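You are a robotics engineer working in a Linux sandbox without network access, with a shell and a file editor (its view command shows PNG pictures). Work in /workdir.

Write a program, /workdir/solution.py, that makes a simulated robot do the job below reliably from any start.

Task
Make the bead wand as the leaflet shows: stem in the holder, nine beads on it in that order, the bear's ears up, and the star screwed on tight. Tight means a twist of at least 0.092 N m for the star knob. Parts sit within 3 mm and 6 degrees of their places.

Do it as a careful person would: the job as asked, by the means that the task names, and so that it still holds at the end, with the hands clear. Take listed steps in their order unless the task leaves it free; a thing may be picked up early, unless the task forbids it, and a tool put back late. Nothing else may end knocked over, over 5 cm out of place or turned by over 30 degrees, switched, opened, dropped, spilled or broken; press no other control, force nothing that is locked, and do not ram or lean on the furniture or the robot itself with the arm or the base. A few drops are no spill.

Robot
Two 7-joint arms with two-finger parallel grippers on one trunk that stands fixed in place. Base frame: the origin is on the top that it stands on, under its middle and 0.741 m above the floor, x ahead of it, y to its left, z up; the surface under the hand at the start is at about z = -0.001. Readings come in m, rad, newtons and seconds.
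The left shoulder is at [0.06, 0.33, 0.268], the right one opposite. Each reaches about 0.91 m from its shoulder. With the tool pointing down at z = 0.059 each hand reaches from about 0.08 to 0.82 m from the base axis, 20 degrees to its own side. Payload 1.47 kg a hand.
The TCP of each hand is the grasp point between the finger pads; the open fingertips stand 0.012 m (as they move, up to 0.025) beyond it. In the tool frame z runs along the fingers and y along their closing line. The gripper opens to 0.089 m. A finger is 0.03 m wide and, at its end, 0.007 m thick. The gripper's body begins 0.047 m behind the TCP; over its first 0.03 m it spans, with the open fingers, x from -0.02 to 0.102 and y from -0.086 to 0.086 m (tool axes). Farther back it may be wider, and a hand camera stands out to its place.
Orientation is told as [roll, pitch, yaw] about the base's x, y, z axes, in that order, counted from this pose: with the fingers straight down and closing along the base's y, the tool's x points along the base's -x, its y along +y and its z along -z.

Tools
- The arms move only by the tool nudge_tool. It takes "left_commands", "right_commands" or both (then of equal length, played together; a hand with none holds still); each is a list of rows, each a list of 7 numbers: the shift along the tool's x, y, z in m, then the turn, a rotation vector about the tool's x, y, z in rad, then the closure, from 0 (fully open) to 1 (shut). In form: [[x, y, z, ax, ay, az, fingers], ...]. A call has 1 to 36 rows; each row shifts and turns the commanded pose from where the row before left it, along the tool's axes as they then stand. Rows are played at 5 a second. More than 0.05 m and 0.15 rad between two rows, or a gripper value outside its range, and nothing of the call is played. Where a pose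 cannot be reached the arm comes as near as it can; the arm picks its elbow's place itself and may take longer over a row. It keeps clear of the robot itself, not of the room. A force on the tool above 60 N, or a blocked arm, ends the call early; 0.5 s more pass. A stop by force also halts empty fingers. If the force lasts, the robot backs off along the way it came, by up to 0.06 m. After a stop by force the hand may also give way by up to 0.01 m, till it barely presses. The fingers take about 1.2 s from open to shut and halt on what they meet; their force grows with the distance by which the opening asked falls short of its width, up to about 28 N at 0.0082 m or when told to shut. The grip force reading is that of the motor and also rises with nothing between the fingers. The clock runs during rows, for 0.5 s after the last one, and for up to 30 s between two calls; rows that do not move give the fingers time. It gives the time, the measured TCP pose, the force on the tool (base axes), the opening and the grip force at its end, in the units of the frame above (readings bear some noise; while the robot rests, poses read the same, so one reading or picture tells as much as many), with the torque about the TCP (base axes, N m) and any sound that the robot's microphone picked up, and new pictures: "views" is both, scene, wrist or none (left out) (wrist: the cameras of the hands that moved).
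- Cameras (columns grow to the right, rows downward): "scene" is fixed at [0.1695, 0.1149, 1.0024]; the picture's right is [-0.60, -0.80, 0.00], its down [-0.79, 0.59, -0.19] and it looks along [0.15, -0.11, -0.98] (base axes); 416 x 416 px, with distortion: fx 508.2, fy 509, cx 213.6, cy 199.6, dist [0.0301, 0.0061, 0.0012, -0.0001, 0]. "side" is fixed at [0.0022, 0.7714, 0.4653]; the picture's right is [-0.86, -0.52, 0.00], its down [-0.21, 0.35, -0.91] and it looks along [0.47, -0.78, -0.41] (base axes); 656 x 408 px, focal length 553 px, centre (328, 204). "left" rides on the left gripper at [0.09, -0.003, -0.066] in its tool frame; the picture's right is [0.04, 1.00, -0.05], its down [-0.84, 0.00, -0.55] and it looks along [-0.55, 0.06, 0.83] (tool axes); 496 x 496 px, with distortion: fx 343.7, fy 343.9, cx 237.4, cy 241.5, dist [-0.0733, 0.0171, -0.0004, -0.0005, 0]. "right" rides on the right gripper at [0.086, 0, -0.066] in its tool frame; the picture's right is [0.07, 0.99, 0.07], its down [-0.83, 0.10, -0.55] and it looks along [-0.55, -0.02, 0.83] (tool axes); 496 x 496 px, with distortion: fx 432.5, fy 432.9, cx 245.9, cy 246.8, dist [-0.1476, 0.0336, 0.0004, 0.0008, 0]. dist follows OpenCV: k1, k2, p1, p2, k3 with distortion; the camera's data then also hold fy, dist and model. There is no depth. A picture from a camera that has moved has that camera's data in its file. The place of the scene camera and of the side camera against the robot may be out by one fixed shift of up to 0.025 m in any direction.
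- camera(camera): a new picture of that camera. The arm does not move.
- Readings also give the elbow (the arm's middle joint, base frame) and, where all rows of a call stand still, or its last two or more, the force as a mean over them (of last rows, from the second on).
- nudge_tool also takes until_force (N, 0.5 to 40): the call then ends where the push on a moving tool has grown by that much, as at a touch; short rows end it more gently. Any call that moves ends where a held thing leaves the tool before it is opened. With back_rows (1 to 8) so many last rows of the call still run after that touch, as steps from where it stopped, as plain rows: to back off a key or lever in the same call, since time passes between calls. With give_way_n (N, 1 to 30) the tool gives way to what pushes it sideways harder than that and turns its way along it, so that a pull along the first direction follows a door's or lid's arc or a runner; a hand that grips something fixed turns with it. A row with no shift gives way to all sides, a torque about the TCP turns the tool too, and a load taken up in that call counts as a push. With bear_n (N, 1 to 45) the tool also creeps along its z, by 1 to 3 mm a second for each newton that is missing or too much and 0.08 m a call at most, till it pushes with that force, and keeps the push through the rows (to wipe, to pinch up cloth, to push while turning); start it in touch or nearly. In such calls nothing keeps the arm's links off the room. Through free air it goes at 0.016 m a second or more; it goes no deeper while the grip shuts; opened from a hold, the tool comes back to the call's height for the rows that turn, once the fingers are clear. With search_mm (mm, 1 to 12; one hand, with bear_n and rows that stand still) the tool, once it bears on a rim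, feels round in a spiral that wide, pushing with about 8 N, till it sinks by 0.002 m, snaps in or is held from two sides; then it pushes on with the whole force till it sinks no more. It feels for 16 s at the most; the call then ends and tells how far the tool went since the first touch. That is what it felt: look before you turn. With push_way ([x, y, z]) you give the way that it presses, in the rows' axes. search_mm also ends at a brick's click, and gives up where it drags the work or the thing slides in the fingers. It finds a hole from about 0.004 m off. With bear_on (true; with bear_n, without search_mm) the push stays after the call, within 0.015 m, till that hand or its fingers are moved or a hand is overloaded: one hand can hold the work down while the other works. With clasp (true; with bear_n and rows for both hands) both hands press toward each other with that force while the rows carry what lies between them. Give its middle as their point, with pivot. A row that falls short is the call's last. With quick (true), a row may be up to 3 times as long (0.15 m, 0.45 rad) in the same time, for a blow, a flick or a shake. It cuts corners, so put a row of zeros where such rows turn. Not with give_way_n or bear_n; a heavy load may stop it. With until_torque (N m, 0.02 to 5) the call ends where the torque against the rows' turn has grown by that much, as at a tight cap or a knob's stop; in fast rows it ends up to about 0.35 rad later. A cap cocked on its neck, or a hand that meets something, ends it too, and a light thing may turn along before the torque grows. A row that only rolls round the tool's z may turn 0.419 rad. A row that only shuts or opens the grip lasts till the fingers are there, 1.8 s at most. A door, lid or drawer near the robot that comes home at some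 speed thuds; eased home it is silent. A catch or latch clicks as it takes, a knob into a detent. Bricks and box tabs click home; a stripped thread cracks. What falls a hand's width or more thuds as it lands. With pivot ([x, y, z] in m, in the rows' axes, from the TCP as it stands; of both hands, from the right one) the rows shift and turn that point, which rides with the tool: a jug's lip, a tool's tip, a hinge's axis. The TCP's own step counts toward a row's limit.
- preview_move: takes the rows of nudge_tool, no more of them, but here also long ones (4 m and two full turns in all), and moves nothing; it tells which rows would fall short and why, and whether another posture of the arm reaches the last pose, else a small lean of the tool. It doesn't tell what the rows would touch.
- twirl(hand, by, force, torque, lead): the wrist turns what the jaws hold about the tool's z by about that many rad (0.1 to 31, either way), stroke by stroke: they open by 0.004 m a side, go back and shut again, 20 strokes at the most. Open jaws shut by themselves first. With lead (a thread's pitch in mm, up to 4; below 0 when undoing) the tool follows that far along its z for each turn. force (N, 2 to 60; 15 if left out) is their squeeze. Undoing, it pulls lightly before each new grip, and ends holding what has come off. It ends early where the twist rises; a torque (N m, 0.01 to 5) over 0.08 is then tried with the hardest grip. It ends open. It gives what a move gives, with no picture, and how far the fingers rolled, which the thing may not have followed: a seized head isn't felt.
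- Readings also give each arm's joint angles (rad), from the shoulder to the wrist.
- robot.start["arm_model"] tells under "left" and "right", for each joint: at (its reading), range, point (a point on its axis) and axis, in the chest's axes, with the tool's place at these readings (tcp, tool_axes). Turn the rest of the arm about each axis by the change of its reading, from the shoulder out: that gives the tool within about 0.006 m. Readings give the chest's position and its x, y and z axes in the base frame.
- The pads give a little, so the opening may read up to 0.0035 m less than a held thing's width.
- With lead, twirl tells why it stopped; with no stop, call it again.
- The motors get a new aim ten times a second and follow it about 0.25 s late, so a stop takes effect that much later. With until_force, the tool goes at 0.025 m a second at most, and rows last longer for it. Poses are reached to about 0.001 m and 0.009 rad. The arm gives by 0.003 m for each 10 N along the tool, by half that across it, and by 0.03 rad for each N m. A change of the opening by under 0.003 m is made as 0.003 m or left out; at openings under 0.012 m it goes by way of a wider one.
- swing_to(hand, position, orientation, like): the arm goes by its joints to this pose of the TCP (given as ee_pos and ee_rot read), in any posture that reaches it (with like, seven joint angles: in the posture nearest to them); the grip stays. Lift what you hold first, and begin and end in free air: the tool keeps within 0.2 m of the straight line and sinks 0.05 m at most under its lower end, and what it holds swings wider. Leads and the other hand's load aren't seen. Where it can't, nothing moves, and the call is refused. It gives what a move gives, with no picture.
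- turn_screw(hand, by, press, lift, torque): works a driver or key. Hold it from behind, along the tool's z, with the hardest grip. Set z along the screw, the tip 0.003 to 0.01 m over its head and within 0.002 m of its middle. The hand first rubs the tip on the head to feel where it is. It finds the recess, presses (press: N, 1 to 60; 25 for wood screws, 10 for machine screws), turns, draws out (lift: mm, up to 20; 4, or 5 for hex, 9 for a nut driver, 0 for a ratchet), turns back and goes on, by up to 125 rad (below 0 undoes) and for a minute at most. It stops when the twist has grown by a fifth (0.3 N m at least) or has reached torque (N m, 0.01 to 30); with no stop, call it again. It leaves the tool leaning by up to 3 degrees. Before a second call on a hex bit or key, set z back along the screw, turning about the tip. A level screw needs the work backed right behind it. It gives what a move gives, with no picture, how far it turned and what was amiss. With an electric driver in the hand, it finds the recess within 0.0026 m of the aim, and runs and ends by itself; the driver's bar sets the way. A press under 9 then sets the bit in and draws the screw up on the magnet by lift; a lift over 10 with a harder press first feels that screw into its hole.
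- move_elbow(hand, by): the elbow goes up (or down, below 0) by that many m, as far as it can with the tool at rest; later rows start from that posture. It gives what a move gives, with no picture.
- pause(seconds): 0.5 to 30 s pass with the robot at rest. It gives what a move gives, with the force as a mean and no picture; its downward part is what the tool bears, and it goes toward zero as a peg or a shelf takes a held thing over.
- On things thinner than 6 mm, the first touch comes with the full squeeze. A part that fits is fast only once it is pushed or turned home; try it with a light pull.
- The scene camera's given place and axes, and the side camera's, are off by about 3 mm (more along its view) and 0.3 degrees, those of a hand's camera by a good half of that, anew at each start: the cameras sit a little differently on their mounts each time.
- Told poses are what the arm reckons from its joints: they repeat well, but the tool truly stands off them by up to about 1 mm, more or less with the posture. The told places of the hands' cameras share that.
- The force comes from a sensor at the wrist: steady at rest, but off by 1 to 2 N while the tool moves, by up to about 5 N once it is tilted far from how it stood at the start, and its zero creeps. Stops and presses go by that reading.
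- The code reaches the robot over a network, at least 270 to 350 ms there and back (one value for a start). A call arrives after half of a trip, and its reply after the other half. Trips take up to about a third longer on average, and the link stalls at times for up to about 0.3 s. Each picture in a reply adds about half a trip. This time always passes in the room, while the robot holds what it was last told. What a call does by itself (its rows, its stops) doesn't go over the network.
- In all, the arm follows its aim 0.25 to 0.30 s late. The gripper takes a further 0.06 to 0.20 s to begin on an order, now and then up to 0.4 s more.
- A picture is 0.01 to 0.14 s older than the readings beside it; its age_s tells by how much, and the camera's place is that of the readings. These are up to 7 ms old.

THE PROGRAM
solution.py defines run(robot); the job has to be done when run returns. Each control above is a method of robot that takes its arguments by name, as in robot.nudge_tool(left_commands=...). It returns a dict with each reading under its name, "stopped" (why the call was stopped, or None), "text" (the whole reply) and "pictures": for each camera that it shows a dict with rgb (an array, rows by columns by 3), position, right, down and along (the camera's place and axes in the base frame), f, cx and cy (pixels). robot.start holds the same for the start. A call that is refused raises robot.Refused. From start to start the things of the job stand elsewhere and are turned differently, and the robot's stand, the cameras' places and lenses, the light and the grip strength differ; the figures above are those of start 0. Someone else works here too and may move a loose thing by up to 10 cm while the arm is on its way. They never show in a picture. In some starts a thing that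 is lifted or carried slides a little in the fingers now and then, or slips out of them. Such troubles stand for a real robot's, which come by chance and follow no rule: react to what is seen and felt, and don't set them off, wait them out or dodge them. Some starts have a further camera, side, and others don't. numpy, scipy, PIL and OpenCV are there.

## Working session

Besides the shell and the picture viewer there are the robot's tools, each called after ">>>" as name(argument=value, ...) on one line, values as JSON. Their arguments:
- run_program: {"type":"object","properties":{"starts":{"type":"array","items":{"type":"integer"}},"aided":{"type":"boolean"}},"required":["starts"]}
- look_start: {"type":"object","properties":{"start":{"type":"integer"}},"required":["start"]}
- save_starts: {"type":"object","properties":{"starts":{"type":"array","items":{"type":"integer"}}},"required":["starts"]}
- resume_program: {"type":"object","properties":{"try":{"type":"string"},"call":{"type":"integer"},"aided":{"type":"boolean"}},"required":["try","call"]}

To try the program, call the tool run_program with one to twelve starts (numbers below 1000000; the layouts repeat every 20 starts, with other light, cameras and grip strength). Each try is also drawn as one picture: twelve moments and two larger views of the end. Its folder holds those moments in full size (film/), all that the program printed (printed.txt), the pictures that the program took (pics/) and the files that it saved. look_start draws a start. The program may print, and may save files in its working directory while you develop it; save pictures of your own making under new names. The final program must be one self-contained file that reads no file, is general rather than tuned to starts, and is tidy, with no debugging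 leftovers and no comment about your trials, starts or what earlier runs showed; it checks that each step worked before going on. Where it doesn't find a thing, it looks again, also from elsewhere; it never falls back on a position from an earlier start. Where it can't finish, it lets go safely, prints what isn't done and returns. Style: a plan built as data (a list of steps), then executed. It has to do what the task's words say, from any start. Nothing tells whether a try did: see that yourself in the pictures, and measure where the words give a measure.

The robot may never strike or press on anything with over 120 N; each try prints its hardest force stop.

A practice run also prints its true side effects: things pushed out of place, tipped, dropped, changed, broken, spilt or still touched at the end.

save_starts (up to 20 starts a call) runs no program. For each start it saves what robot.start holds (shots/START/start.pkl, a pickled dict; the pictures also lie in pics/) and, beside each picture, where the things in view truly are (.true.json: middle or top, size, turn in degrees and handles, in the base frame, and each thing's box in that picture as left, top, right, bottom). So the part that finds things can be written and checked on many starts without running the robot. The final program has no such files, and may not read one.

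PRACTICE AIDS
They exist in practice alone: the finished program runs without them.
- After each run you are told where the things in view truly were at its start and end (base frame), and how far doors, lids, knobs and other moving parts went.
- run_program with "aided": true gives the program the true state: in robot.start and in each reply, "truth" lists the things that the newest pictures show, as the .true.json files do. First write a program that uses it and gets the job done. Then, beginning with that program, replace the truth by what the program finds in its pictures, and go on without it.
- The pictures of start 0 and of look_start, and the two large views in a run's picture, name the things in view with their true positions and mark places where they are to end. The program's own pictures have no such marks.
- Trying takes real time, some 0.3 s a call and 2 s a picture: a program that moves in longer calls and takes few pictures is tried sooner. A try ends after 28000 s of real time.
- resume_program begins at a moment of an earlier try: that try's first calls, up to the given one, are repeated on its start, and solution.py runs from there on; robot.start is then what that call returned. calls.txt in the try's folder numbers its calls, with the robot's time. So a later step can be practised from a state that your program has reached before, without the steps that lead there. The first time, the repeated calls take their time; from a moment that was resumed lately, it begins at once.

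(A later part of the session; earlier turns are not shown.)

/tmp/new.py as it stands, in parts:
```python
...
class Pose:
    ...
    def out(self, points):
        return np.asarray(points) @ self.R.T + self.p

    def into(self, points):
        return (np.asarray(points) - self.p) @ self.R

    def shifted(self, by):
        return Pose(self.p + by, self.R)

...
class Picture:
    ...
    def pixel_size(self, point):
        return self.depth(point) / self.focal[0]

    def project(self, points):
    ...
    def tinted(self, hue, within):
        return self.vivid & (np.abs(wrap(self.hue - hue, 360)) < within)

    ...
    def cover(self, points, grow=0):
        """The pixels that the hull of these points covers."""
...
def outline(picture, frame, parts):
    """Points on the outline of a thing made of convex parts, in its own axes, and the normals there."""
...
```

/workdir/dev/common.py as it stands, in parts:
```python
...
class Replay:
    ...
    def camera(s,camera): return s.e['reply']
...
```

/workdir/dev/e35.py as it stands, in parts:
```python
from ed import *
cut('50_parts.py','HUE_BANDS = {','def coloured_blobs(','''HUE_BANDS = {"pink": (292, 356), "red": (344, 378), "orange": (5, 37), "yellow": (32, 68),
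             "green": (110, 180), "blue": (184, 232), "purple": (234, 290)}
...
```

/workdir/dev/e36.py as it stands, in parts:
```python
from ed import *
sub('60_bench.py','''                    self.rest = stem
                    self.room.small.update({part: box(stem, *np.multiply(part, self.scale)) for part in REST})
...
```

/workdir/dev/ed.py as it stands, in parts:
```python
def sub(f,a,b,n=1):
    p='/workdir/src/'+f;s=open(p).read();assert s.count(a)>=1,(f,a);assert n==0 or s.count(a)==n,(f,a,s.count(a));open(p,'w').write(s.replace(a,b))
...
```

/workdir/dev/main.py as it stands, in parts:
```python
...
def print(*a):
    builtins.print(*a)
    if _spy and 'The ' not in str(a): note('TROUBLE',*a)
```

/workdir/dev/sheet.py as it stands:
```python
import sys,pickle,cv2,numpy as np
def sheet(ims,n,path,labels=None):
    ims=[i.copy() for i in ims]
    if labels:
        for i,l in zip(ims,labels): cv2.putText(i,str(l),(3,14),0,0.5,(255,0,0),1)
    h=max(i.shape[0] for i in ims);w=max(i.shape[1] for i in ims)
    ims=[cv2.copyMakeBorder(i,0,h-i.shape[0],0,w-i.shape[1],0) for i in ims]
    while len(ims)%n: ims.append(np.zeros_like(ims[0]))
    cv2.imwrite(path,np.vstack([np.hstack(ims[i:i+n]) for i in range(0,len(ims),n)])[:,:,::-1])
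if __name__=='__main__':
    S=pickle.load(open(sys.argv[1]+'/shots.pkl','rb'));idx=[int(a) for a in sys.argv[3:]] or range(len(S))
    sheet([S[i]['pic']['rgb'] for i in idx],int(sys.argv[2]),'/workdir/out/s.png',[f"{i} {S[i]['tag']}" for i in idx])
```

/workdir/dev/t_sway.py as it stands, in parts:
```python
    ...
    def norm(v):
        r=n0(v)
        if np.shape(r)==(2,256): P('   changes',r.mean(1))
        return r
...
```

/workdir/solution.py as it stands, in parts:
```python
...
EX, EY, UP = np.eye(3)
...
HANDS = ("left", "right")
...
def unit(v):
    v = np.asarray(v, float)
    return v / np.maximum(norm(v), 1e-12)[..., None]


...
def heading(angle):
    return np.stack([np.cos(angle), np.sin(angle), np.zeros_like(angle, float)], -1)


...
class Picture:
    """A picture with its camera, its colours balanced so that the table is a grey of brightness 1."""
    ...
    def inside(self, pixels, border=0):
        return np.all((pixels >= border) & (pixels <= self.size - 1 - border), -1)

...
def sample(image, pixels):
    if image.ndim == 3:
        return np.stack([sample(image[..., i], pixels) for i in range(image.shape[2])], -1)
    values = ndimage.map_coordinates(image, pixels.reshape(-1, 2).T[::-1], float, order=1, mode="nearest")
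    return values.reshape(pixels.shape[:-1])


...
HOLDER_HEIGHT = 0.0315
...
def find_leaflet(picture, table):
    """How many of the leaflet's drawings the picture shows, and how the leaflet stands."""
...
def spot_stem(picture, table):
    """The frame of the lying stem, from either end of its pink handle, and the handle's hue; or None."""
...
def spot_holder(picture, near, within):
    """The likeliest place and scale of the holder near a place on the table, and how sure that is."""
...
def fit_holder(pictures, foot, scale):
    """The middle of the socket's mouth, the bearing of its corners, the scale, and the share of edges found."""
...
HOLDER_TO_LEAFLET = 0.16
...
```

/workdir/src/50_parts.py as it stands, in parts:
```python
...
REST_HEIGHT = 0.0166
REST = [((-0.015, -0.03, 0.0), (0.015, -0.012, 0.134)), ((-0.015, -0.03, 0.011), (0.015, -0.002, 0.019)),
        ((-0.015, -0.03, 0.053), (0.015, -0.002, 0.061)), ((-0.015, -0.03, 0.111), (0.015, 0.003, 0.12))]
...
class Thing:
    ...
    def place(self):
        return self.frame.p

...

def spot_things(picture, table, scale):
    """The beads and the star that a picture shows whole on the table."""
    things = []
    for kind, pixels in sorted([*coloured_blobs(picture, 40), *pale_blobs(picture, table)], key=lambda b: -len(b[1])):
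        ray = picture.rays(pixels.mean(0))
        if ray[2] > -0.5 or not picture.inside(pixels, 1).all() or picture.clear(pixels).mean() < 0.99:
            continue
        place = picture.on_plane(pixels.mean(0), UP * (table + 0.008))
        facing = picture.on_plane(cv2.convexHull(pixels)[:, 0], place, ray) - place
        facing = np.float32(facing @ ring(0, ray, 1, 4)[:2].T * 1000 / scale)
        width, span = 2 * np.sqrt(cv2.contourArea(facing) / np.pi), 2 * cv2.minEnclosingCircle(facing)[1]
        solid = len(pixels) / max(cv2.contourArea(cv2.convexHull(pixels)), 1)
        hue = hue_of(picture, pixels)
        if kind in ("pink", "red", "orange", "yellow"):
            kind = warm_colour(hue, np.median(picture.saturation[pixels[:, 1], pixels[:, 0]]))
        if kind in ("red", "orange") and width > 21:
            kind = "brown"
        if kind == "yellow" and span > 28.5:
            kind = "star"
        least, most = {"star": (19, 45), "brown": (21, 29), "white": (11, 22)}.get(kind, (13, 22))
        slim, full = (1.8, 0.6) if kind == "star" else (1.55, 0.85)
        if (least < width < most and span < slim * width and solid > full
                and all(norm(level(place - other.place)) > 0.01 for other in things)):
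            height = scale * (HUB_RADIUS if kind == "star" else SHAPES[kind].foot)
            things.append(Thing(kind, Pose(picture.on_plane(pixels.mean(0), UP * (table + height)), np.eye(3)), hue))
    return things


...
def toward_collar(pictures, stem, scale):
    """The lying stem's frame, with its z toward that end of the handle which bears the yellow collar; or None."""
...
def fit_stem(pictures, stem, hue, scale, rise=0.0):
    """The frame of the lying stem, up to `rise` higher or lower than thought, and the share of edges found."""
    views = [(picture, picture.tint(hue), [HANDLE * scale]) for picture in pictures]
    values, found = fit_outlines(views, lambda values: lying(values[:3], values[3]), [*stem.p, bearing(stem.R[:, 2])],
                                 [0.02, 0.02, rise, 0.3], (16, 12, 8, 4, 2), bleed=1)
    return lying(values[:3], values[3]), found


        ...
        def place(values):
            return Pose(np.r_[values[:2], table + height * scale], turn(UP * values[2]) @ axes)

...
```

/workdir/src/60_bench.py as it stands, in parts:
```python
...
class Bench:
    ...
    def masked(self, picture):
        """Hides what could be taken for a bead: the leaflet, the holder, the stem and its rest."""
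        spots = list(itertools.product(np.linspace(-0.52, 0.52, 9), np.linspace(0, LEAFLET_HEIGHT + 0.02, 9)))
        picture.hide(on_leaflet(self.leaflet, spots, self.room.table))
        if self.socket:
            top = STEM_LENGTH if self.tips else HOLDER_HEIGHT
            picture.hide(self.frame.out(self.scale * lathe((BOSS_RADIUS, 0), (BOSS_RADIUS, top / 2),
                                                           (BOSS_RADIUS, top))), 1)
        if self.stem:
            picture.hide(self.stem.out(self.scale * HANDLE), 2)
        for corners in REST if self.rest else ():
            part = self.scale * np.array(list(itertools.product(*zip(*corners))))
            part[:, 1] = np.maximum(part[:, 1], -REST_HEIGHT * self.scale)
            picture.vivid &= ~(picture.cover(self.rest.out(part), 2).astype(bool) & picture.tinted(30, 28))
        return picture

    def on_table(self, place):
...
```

```bash
cd /workdir/dev; cat common.py | head -60; cat > t23.py <<'E'
import sys,json,glob,os
sys.path.insert(0,'/workdir')
from solution import *
from common import sheet
d='/workdir/runs/049_start190/pics/'
def load(n):
    j=json.load(open(d+n+'.json'));j['rgb']=cv2.imread(d+n+'.png')[...,::-1];return j
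names=[os.path.basename(f)[:-4] for f in sorted(glob.glob(d+'*.png')) if 'scene' not in f and 'side' not in f]
G={h:np.median([unit(Picture(load(n)).grey) for n in names[:40] if h in n],0) for h in HANDS}
table,scale=-0.0015,1.135
P=lambda n:Picture(load(n),0.0,G[n.split('_')[1]])
ax=heading(np.radians(148+90+0))
for n in names[:18]:
    s=spot_stem(P(n),table)
    print(n, None if s is None else (s[0].p.round(4),s[0].R[:,2].round(2)))
E
python t23.py
```

```text
import pickle, numpy as np, cv2, json, glob
np.set_printoptions(precision=4,suppress=True,linewidth=170)
def load(s): return pickle.load(open(f'/workdir/shots/{s}/start.pkl','rb'))
def truth(s):
    T={}
    for f in glob.glob(f'/workdir/shots/{s}/pics/*.true.json'):
        for t in json.load(open(f))['things']:
            T[(t['name'],tuple(t['centre']))]=t
    return [t for k,t in sorted(T.items())]
from sheet import sheet
def src():
    return ''.join(open(f).read() for f in sorted(glob.glob('/workdir/src/*.py')))
def runlog(name):
    d=glob.glob(f'/workdir/runs/{name}')[0];return pickle.load(open(d+'/log.pkl','rb'))
def pics(L): return [(e,c,p) for e in L['log'] for c,p in e['reply'].get('pictures',{}).items()]
def draw(picture,curves,centre=None,r=248,size=400,gamma=1):
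    if centre is None: centre=picture.size/2
    k=size/(2*r);M=np.array([[k,0,size/2-k*centre[0]],[0,k,size/2-k*centre[1]]])
    im=cv2.warpAffine((255*(picture.rgb/255)**gamma).astype(np.uint8),M,(size,size),flags=cv2.INTER_CUBIC)
    for c in curves:
        for p in np.reshape(c,(-1,2)):
            q=M@[*p,1]
            if np.abs(q).max()<5000: cv2.circle(im,(int(round(q[0])),int(round(q[1]))),0 if len(c)>8 else 2,(0,255,255),-1)
    return im
class Replay:
    """Stands in for the robot: gives logged pictures."""
    def __init__(s,L): s.start=L['start'];s.L=L;s.e=None
    def camera(s,camera): return s.e['reply']
def bench(G,name):
    L=runlog(name);r=Replay(L);b=G['Body'](r);B=G['Bench'](b);out=[]
    for e in L['log']:
        b.reading.update(e['last'])
        if e['name']=='camera' and e['args']['camera'] in('left','right'):
            r.e=e;P=B.shoot(e['args']['camera']);P.e=e;P.hand=e['args']['camera'];P.tag=e['tag'];P.n=e['n'];out.append(P)
    return B,out
000_left (array([0.4439, 0.3059, 0.0151]), array([-0.07, -1.  ,  0.  ]))
000_right (array([ 0.544 , -0.1297,  0.0151]), array([0.99, 0.15, 0.  ]))
007_left (array([ 0.5456, -0.1503,  0.0151]), array([ 0.9 , -0.44,  0.  ]))
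010_left (array([ 0.5419, -0.1557,  0.0151]), array([ 0.79, -0.61,  0.  ]))
012_left None
015_left None
017_left None
020_left None
023_left None
025_left (array([0.4381, 0.2351, 0.0151]), array([0.06, 1.  , 0.  ]))
028_left None
032_right None
035_right None
037_right None
040_right None
042_right (array([0.4401, 0.2376, 0.0151]), array([0.07, 1.  , 0.  ]))
045_right (array([0.4395, 0.2373, 0.0151]), array([0.07, 1.  , 0.  ]))
047_right (array([0.4393, 0.235 , 0.0151]), array([0.06, 1.  , 0.  ]))
```

```bash
cd /workdir/dev; sed -i '/^ax=/,$d' t23.py; cat >> t23.py <<'E'
pp=[P('045_right'),P('047_right')]
s=spot_stem(pp[0],table)
stem,found=fit_stem(pp,*s,scale,0.02);stem=toward_collar(pp,stem,scale);print(stem.p,stem.R[:,2],found)
stem.p[2]=table+scale*REST_HEIGHT
def masked(picture):
    cov=np.zeros_like(picture.vivid)
    for corners in REST:
        part = scale * np.array(list(itertools.product(*zip(*corners))))
        part[:, 1] = np.maximum(part[:, 1], -REST_HEIGHT * scale)
        c=picture.cover(stem.out(part), 2).astype(bool);cov|=c
        picture.vivid &= ~(c & picture.tinted(30, 28))
    return cov
if __name__=='__main__':
  bear=np.array([0.466,0.143,0.009]);ims=[];L=[]
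  for n in ['200_left','202_left','205_left','221_left','223_left','225_left','346_left','348_left']:
    p=P(n);cov=masked(p);c=p.project(bear).astype(int)
    print(n,[(t.kind,t.place.round(3)) for t in spot_things(p,table,scale) if norm(t.place-bear)<0.03])
    im=p.rgb.astype(np.uint8).copy();m=im.copy()
    m[p.tinted(21,16)]=(255,255,0);m[cov]=m[cov]//2
    for x in (im,m):
        x=cv2.getRectSubPix(x,(100,100),(float(c[0]),float(c[1])));ims.append(cv2.resize(x,(300,300),interpolation=cv2.INTER_NEAREST));L.append(n)
  sheet(ims,4,'/workdir/out/s.png',L)
E
python t23.py
```

```text
[0.4441 0.3072 0.0152] [-0.0656 -0.9978  0.    ] 0.9267515923566879
200_left [('orange', array([0.462, 0.142, 0.007]))]
202_left []
205_left []
221_left [('brown', array([0.466, 0.142, 0.009]))]
223_left [('orange', array([0.462, 0.142, 0.007]))]
225_left []
346_left [('brown', array([0.466, 0.142, 0.009]))]
348_left []
```

View /workdir/out/s.png

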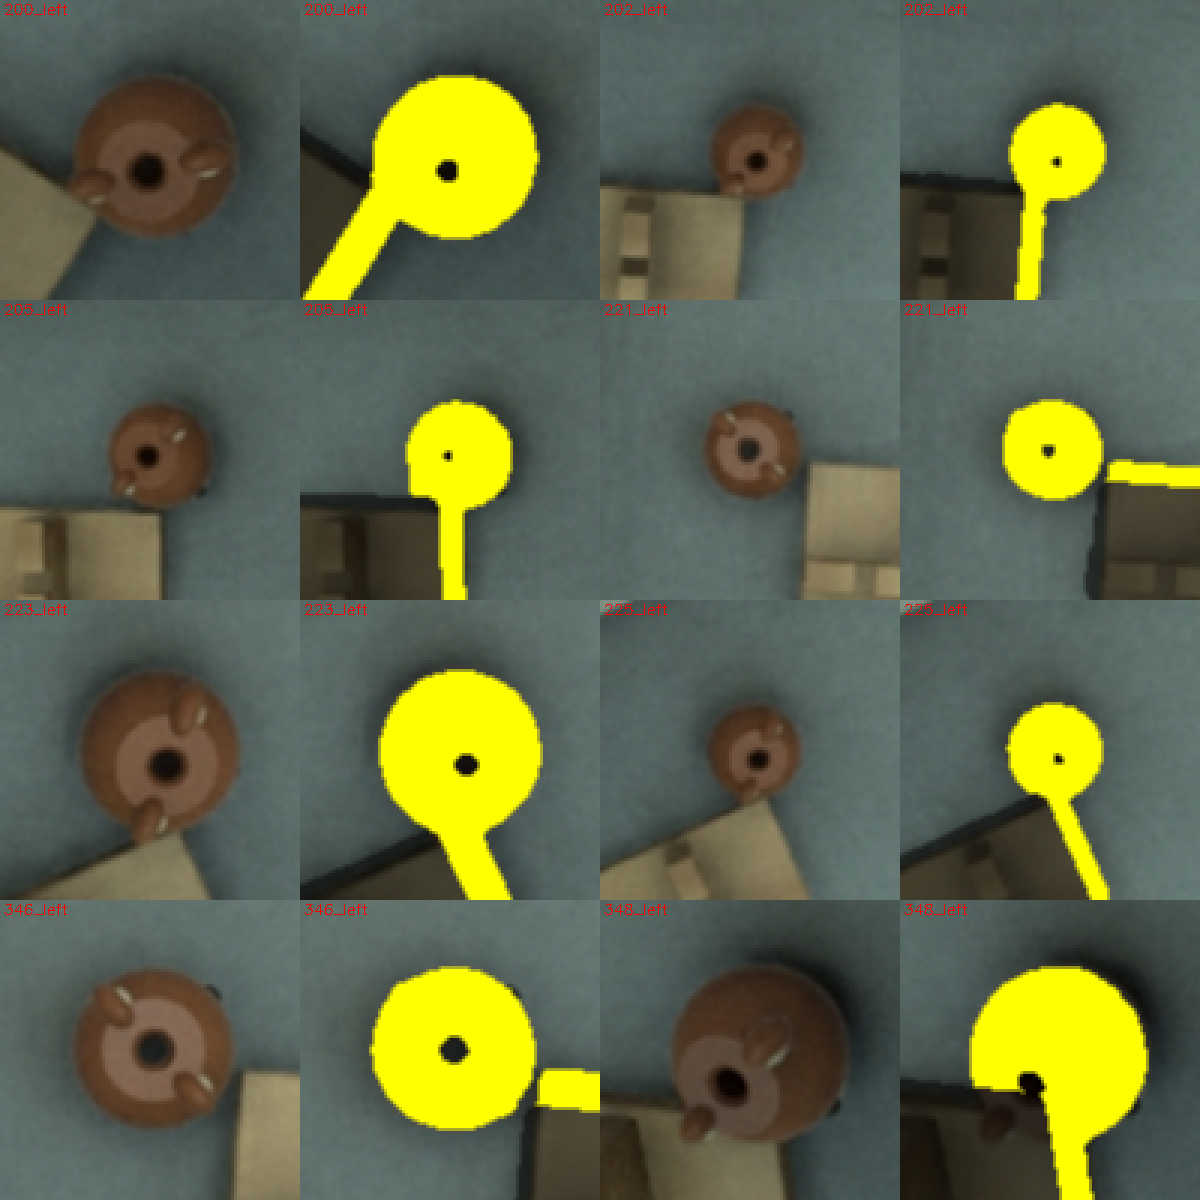

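```bash
cd /workdir/dev; cat > t24.py <<'E'
import sys,json,glob,os
sys.path.insert(0,'/workdir')
from solution import *
from multiprocessing import Pool
def setup(d):
    def load(n):
        j=json.load(open(d+'/pics/'+n+'.json'));j['rgb']=cv2.imread(d+'/pics/'+n+'.png')[...,::-1];return j
    names=[os.path.basename(f)[:-4] for f in sorted(glob.glob(d+'/pics/*.png')) if 'scene' not in f and 'side' not in f]
    G={h:np.median([unit(Picture(load(n)).grey) for n in names[:40] if h in n],0) for h in HANDS}
    P=lambda n:Picture(load(n),0.0,G[n.split('_')[1]])
    first=[load(os.path.basename(f)[:-4]) for f in glob.glob(d+'/pics/000*.png')]
    marks,stand=max((find_leaflet(Picture(x),-0.005) for x in first+[load(names[2])]),key=lambda f:f[0])
    near=np.r_[stand[:2],-0.005]-HOLDER_TO_LEAFLET*heading(stand[2])
    for i in range(4,9):
        if P(names[i]).camera.R[2,2]>-0.9: continue
        sure,foot,scale=spot_holder(P(names[i]),near,0.09)
        if sure<0.35: continue
        mouth,corners,scale,found=fit_holder([P(names[i+1]),P(names[i+2])],foot,scale)
        if found>0.45: break
    table=mouth[2]-HOLDER_HEIGHT*scale
    for k in range(i+8,45):
        pp=[P(names[k]),P(names[k+1])]
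        if max(p.camera.p[2] for p in pp)>0.21: continue
        s=spot_stem(pp[0],table)
        if s is None: continue
        stem,found=fit_stem(pp,*s,scale,0.02);stem=toward_collar(pp,stem,scale)
        if stem and found>0.7: break
    else: return None
    stem.p[2]=table+scale*REST_HEIGHT
    return names,P,table,scale,stem,k,stand
def one(d):
    try: names,P,table,scale,stem,k,stand=setup(d)
    except Exception as e: return d,None
    out=[]
    for n in names[k+6:]:
        p=P(n);zs=np.arange(-0.03,0.17,0.0005)
        px=p.project(stem.out(scale*np.array([(0.01,-0.013,z) for z in zs])))
        if not p.inside(px,3).all() or unit(p.camera.p-stem.out(UP*.07))[2]<0.85 or px[:,1].max()>330: continue
        m=sample(p.tinted(30,20).astype(float),px)>0.5
        xs=np.arange(-0.03,0.03,0.0005)
        m2=sample(p.tinted(30,20).astype(float),p.project(stem.out(scale*np.array([(x,-0.013,0.128) for x in xs]))))>0.5
        if m.sum()>200 and m2.any(): out.append((zs[m].min(),zs[m].max(),xs[m2].min(),xs[m2].max()))
    return d,(round(scale,3),np.median(out,0).round(4) if out else None,len(out))
if __name__=='__main__':
    with Pool(4) as pool:
        for d,r in pool.map(one,sorted(glob.glob('/workdir/runs/04[789]_*'))): print(d[-12:],r)
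E
timeout 550 python t24.py 2>&1 | tail -32
```

```text
047_start169 (np.float64(1.053), None, 0)
047_start170 (np.float64(1.182), None, 0)
047_start171 (np.float64(1.033), None, 0)
047_start172 (np.float64(1.157), None, 0)
047_start173 (np.float64(1.051), None, 0)
047_start174 (np.float64(1.124), None, 0)
047_start175 (np.float64(1.135), None, 0)
047_start176 (np.float64(1.078), None, 0)
047_start177 (np.float64(1.104), None, 0)
047_start182 (np.float64(1.052), None, 0)
048_start178 (np.float64(1.178), array([-0.0085,  0.1385, -0.0132,  0.0205]), 2)
048_start179 (np.float64(1.065), None, 0)
048_start180 (np.float64(1.039), None, 0)
048_start181 (np.float64(1.017), None, 0)
048_start183 None
048_start184 (np.float64(1.184), array([-0.0095,  0.1393, -0.015 ,  0.019 ]), 2)
048_start185 (np.float64(1.038), None, 0)
048_start186 (np.float64(1.077), array([-0.0067,  0.1365, -0.014 ,  0.0178]), 20)
048_start187 (np.float64(1.143), None, 0)
048_start188 (np.float64(1.117), None, 0)
049_start189 (np.float64(1.059), None, 0)
049_start190 (np.float64(1.108), array([-0.0032,  0.143 , -0.0167,  0.0163]), 10)
049_start191 (np.float64(1.059), None, 0)
049_start192 (np.float64(1.139), None, 0)
049_start193 (np.float64(1.052), None, 0)
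049_start194 (np.float64(1.147), None, 0)
049_start195 (np.float64(1.178), None, 0)
049_start196 (np.float64(1.065), None, 0)
049_start197 (np.float64(1.124), None, 0)
049_start198 (np.float64(1.126), None, 0)
```

```bash
cd /workdir/dev; cat > t25.py <<'E'
from t24 import *
from common import sheet
import pickle
def one(d):
    try: names,P,table,scale,stem,k,stand=setup(d)
    except Exception as e: return None
    zs=np.arange(-0.03,0.17,0.0005);xs=np.arange(-0.03,0.03,0.0005)
    grid=stem.out(scale*np.array([[(x,-0.013,z) for z in zs] for x in xs]).reshape(-1,3)).reshape(len(xs),len(zs),3)
    best=None
    for n in names[k+6:]:
        p=P(n);px=p.project(grid[::20,::20])
        if not p.inside(px,0).all(): continue
        q=unit(p.camera.p-stem.out(UP*.07))[2]-0.002*max(0,px[...,1].max()-330)
        if best is None or q>best[0]: best=(q,p)
    if best is None: best=(0,P(names[k]))
    p=best[1];px=p.project(grid).astype(np.float32)
    im=np.clip(cv2.remap(p.colour,px[...,0],px[...,1],cv2.INTER_LINEAR)*120,0,255).astype(np.uint8)
    cv2.rectangle(im,(60,30),(60+268,90),(0,255,255),1)
    return im,'%s s%.3f h%.0f s%.2f'%(d[-3:],scale,np.median(sample(p.hue,px[40:80,200:260])),np.median(sample(p.saturation,px[40:80,200:260])))
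if __name__=='__main__':
    with Pool(4) as pool: R=[r for r in pool.map(one,sorted(glob.glob('/workdir/runs/04[789]_*'))) if r]
    sheet([r[0] for r in R],3,'/workdir/out/s.png',[r[1] for r in R])
E
timeout 550 python t25.py 2>&1 | tail
```

```text
(no output)
```

View /workdir/out/s.png

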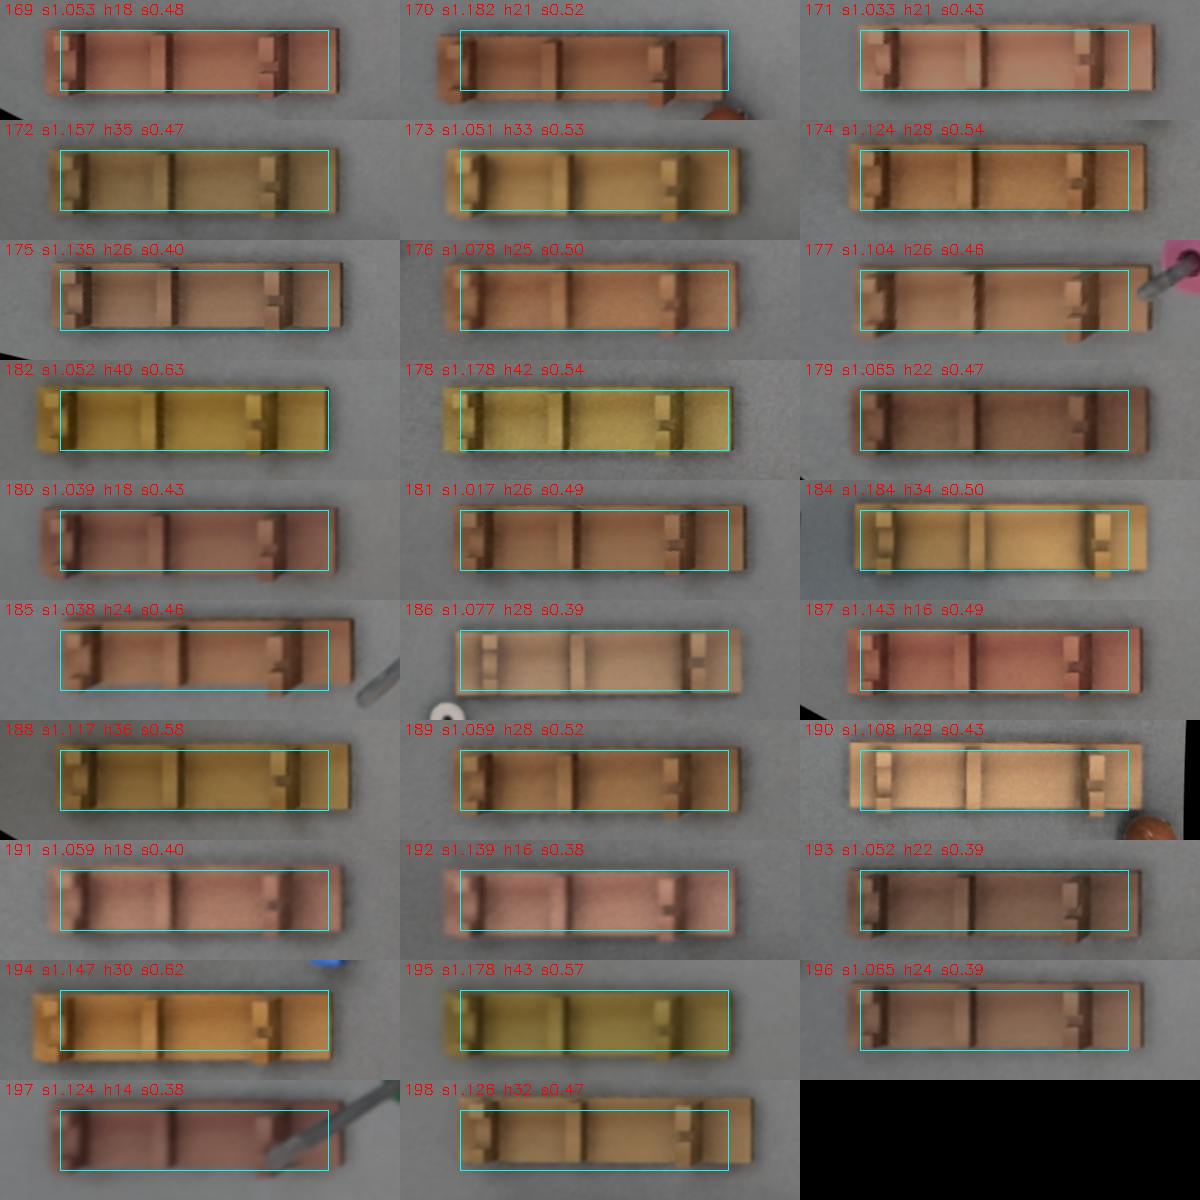

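```bash
cd /workdir/dev; cat ed.py; cat > e37.py <<'E'
from ed import *
sub('50_parts.py','''REST = [((-0.015, -0.03, 0.0), (0.015, -0.012, 0.134)), ((-0.015, -0.03, 0.011), (0.015, -0.002, 0.019)),''',
'''REST = [((-0.0155, -0.03, -0.005), (0.0155, -0.012, 0.139)), ((-0.015, -0.03, 0.011), (0.015, -0.002, 0.019)),''')
sub('60_bench.py','''        for corners in REST if self.rest else ():
            part = self.scale * np.array(list(itertools.product(*zip(*corners))))
            part[:, 1] = np.maximum(part[:, 1], -REST_HEIGHT * self.scale)
            picture.vivid &= ~(picture.cover(self.rest.out(part), 2).astype(bool) & picture.tinted(30, 28))
        return picture
''','''        if self.rest:
            blank_rest(picture, self.rest, self.scale)
        return picture
''')
sub('50_parts.py','''def spot_things(picture, table, scale):''','''def blank_rest(picture, rest, scale):
    """Makes the wooden rest count as colourless, and with it any narrow strip that shows beyond its outline."""
    parts = [np.maximum(list(itertools.product(*zip(*corners))), (-1, -REST_HEIGHT, -1)) for corners in REST]
    covered = np.max([picture.cover(rest.out(scale * part), 1) for part in parts], 0)
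    reach = int(0.004 / max(picture.pixel_size(rest.out(scale * parts[0].mean(0))), 0.0004))
    disc = cv2.getStructuringElement(cv2.MORPH_ELLIPSE, (2 * reach + 1,) * 2)
    wood = picture.tinted(30, 28)
    broad = cv2.morphologyEx(ndimage.binary_fill_holes(wood) * (1 - covered), cv2.MORPH_OPEN, disc)
    picture.vivid &= ~(wood & (cv2.dilate(covered, disc, iterations=2) > broad))


def spot_things(picture, table, scale):''')
E
python e37.py; cd /workdir; cat src/*.py > dev/cand.py; cd dev; cat > t26.py <<'E'
import sys,json,glob,os
import numpy as np, cv2, itertools, time
import cand as N, final_v5 as O
from t24 import setup
names,P,table,scale,stem,k,stand=setup('/workdir/runs/049_start190')
bear=np.array([0.466,0.143,0.009])
def old(picture,stem):
    for corners in O.REST:
        part = scale * np.array(list(itertools.product(*zip(*corners))))
        part[:, 1] = np.maximum(part[:, 1], -O.REST_HEIGHT * scale)
        picture.vivid &= ~(picture.cover(stem.out(part), 2).astype(bool) & picture.tinted(30, 28))
use=[n for n in names if 200<=int(n[:3])<=350]
use=[n for n in use if (lambda p:p.inside(p.project(bear),30) and p.project(bear)[1]<320 and O.unit(p.camera.p-bear)[2]>0.75)(P(n))]
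print(len(use))
for off in [(0,0,0),(0.003,0,0),(-0.003,0,0),(0,0.004,0),(0,-0.004,0),(0.003,-0.003,0),(-0.003,0.003,0)]:
    r=[]
    for f in (old,lambda p,s:N.blank_rest(p,s,scale)):
        hit=false=0
        for n in use:
            p=P(n);f(p,stem.shifted(np.array(off)));T=O.spot_things(p,table,scale)
            hit+=any(t.kind=='brown' and O.norm(t.place-bear)<0.006 for t in T)
            false+=sum(O.norm(t.place-stem.out(O.UP*.07))<0.09 and not(t.kind=='brown' and O.norm(t.place-bear)<0.006) and t.kind!='red' for t in T)
        r.append((hit,int(false)))
    print(off,r)
E
timeout 560 python t26.py
```

```text
def sub(f,a,b,n=1):
    p='/workdir/src/'+f;s=open(p).read();assert s.count(a)>=1,(f,a);assert n==0 or s.count(a)==n,(f,a,s.count(a));open(p,'w').write(s.replace(a,b))
def cut(f,start,end,new):
    p='/workdir/src/'+f;s=open(p).read();i=s.index(start);j=s.index(end,i) if end else len(s);open(p,'w').write(s[:i]+new+s[j:])
28
(0, 0, 0) [(6, 0), (28, 0)]
(0.003, 0, 0) [(6, 0), (28, 0)]
(-0.003, 0, 0) [(6, 0), (28, 1)]
(0, 0.004, 0) [(6, 0), (28, 0)]
(0, -0.004, 0) [(7, 0), (28, 0)]
(0.003, -0.003, 0) [(6, 0), (28, 0)]
(-0.003, 0.003, 0) [(6, 1), (28, 0)]
```

```bash
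cd /workdir/dev; cat > t27.py <<'E'
import sys,json,glob,os,collections
import numpy as np, cv2, itertools, time
import cand as N, final_v5 as O
from t24 import setup
from multiprocessing import Pool
def one(d):
    try: names,P,table,scale,stem,k,stand=setup(d)
    except Exception: return d,None
    def old(picture,stem):
        for corners in O.REST:
            part = scale * np.array(list(itertools.product(*zip(*corners))))
            part[:, 1] = np.maximum(part[:, 1], -O.REST_HEIGHT * scale)
            picture.vivid &= ~(picture.cover(stem.out(part), 2).astype(bool) & picture.tinted(30, 28))
    mid=stem.out(O.UP*.07);lost=[];won=[];same=0
    for n in names[k:]:
        p=P(n)
        if not p.inside(p.project(mid),0) : 
            N.blank_rest(p,stem,scale);continue
        T=[]
        for f in (old,lambda p,s:N.blank_rest(p,s,scale)):
            p=P(n);f(p,stem);T.append([t for t in O.spot_things(p,table,scale) if abs(stem.into(t.place)[0])<0.05 and -0.04<stem.into(t.place)[2]<0.19])
        has=lambda t,L:any(t.kind==u.kind and O.norm(t.place-u.place)<0.003 for u in L)
        tag=lambda t:(n[:3],t.kind,(stem.into(t.place)[[0,2]]/scale*1000).round().tolist())
        lost+=[tag(t) for t in T[0] if not has(t,T[1])];won+=[tag(t) for t in T[1] if not has(t,T[0])];same+=sum(has(t,T[1]) for t in T[0])
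    return d,(same,'lost',lost[:4],'won',len(won),won[:2])
if __name__=='__main__':
    with Pool(4) as pool:
        for d,r in pool.map(one,sorted(glob.glob('/workdir/runs/04[789]_*'))): print(d[-3:],r)
E
timeout 570 python t27.py 2>&1 | tail -32
```

```text
169 (12, 'lost', [], 'won', 0, [])
170 (13, 'lost', [('209', 'brown', [29.0, 139.0])], 'won', 1, [('209', 'red', [29.0, 137.0])])
171 (0, 'lost', [], 'won', 0, [])
172 (0, 'lost', [], 'won', 0, [])
173 (0, 'lost', [], 'won', 0, [])
174 (18, 'lost', [], 'won', 0, [])
175 (0, 'lost', [], 'won', 0, [])
176 (0, 'lost', [], 'won', 0, [])
177 (0, 'lost', [], 'won', 0, [])
182 (0, 'lost', [('062', 'star', [1.0, -13.0])], 'won', 0, [])
178 (0, 'lost', [], 'won', 0, [])
179 (0, 'lost', [], 'won', 0, [])
180 (0, 'lost', [], 'won', 0, [])
181 (0, 'lost', [], 'won', 0, [])
183 None
184 (0, 'lost', [], 'won', 0, [])
185 (10, 'lost', [], 'won', 0, [])
186 (51, 'lost', [], 'won', 0, [])
187 (0, 'lost', [], 'won', 0, [])
188 (1, 'lost', [], 'won', 0, [])
189 (13, 'lost', [], 'won', 0, [])
190 (20, 'lost', [('200', 'orange', [27.0, 145.0]), ('223', 'orange', [27.0, 145.0]), ('256', 'orange', [26.0, 145.0]), ('258', 'orange', [28.0, 145.0])], 'won', 21, [('200', 'brown', [30.0, 145.0]), ('202', 'brown', [30.0, 145.0])])
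191 (0, 'lost', [], 'won', 0, [])
192 (0, 'lost', [], 'won', 0, [])
193 (1, 'lost', [], 'won', 0, [])
194 (21, 'lost', [], 'won', 0, [])
195 (0, 'lost', [], 'won', 0, [])
196 (0, 'lost', [], 'won', 0, [])
197 (0, 'lost', [], 'won', 0, [])
198 (0, 'lost', [], 'won', 0, [])
```

```bash
cd /workdir; cat src/*.py > solution.py; cp solution.py dev/final_v6.py; python -c "import solution"; awk 'length>120' solution.py | wc -l; python -m pyflakes solution.py 2>&1 | head; diff dev/final_v5.py solution.py
```

```text
0
python3.13: No module named pyflakes
889c889
< REST = [((-0.015, -0.03, 0.0), (0.015, -0.012, 0.134)), ((-0.015, -0.03, 0.011), (0.015, -0.002, 0.019)),
---
> REST = [((-0.0155, -0.03, -0.005), (0.0155, -0.012, 0.139)), ((-0.015, -0.03, 0.011), (0.015, -0.002, 0.019)),
1068a1069,1079
> def blank_rest(picture, rest, scale):
>     """Makes the wooden rest count as colourless, and with it any narrow strip that shows beyond its outline."""
>     parts = [np.maximum(list(itertools.product(*zip(*corners))), (-1, -REST_HEIGHT, -1)) for corners in REST]
>     covered = np.max([picture.cover(rest.out(scale * part), 1) for part in parts], 0)
>     reach = int(0.004 / max(picture.pixel_size(rest.out(scale * parts[0].mean(0))), 0.0004))
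>     disc = cv2.getStructuringElement(cv2.MORPH_ELLIPSE, (2 * reach + 1,) * 2)
>     wood = picture.tinted(30, 28)
>     broad = cv2.morphologyEx(ndimage.binary_fill_holes(wood) * (1 - covered), cv2.MORPH_OPEN, disc)
>     picture.vivid &= ~(wood & (cv2.dilate(covered, disc, iterations=2) > broad))
> 
> 
1519,1522c1530,1531
<         for corners in REST if self.rest else ():
<             part = self.scale * np.array(list(itertools.product(*zip(*corners))))
<             part[:, 1] = np.maximum(part[:, 1], -REST_HEIGHT * self.scale)
<             picture.vivid &= ~(picture.cover(self.rest.out(part), 2).astype(bool) & picture.tinted(30, 28))
---
>         if self.rest:
>             blank_rest(picture, self.rest, self.scale)
```

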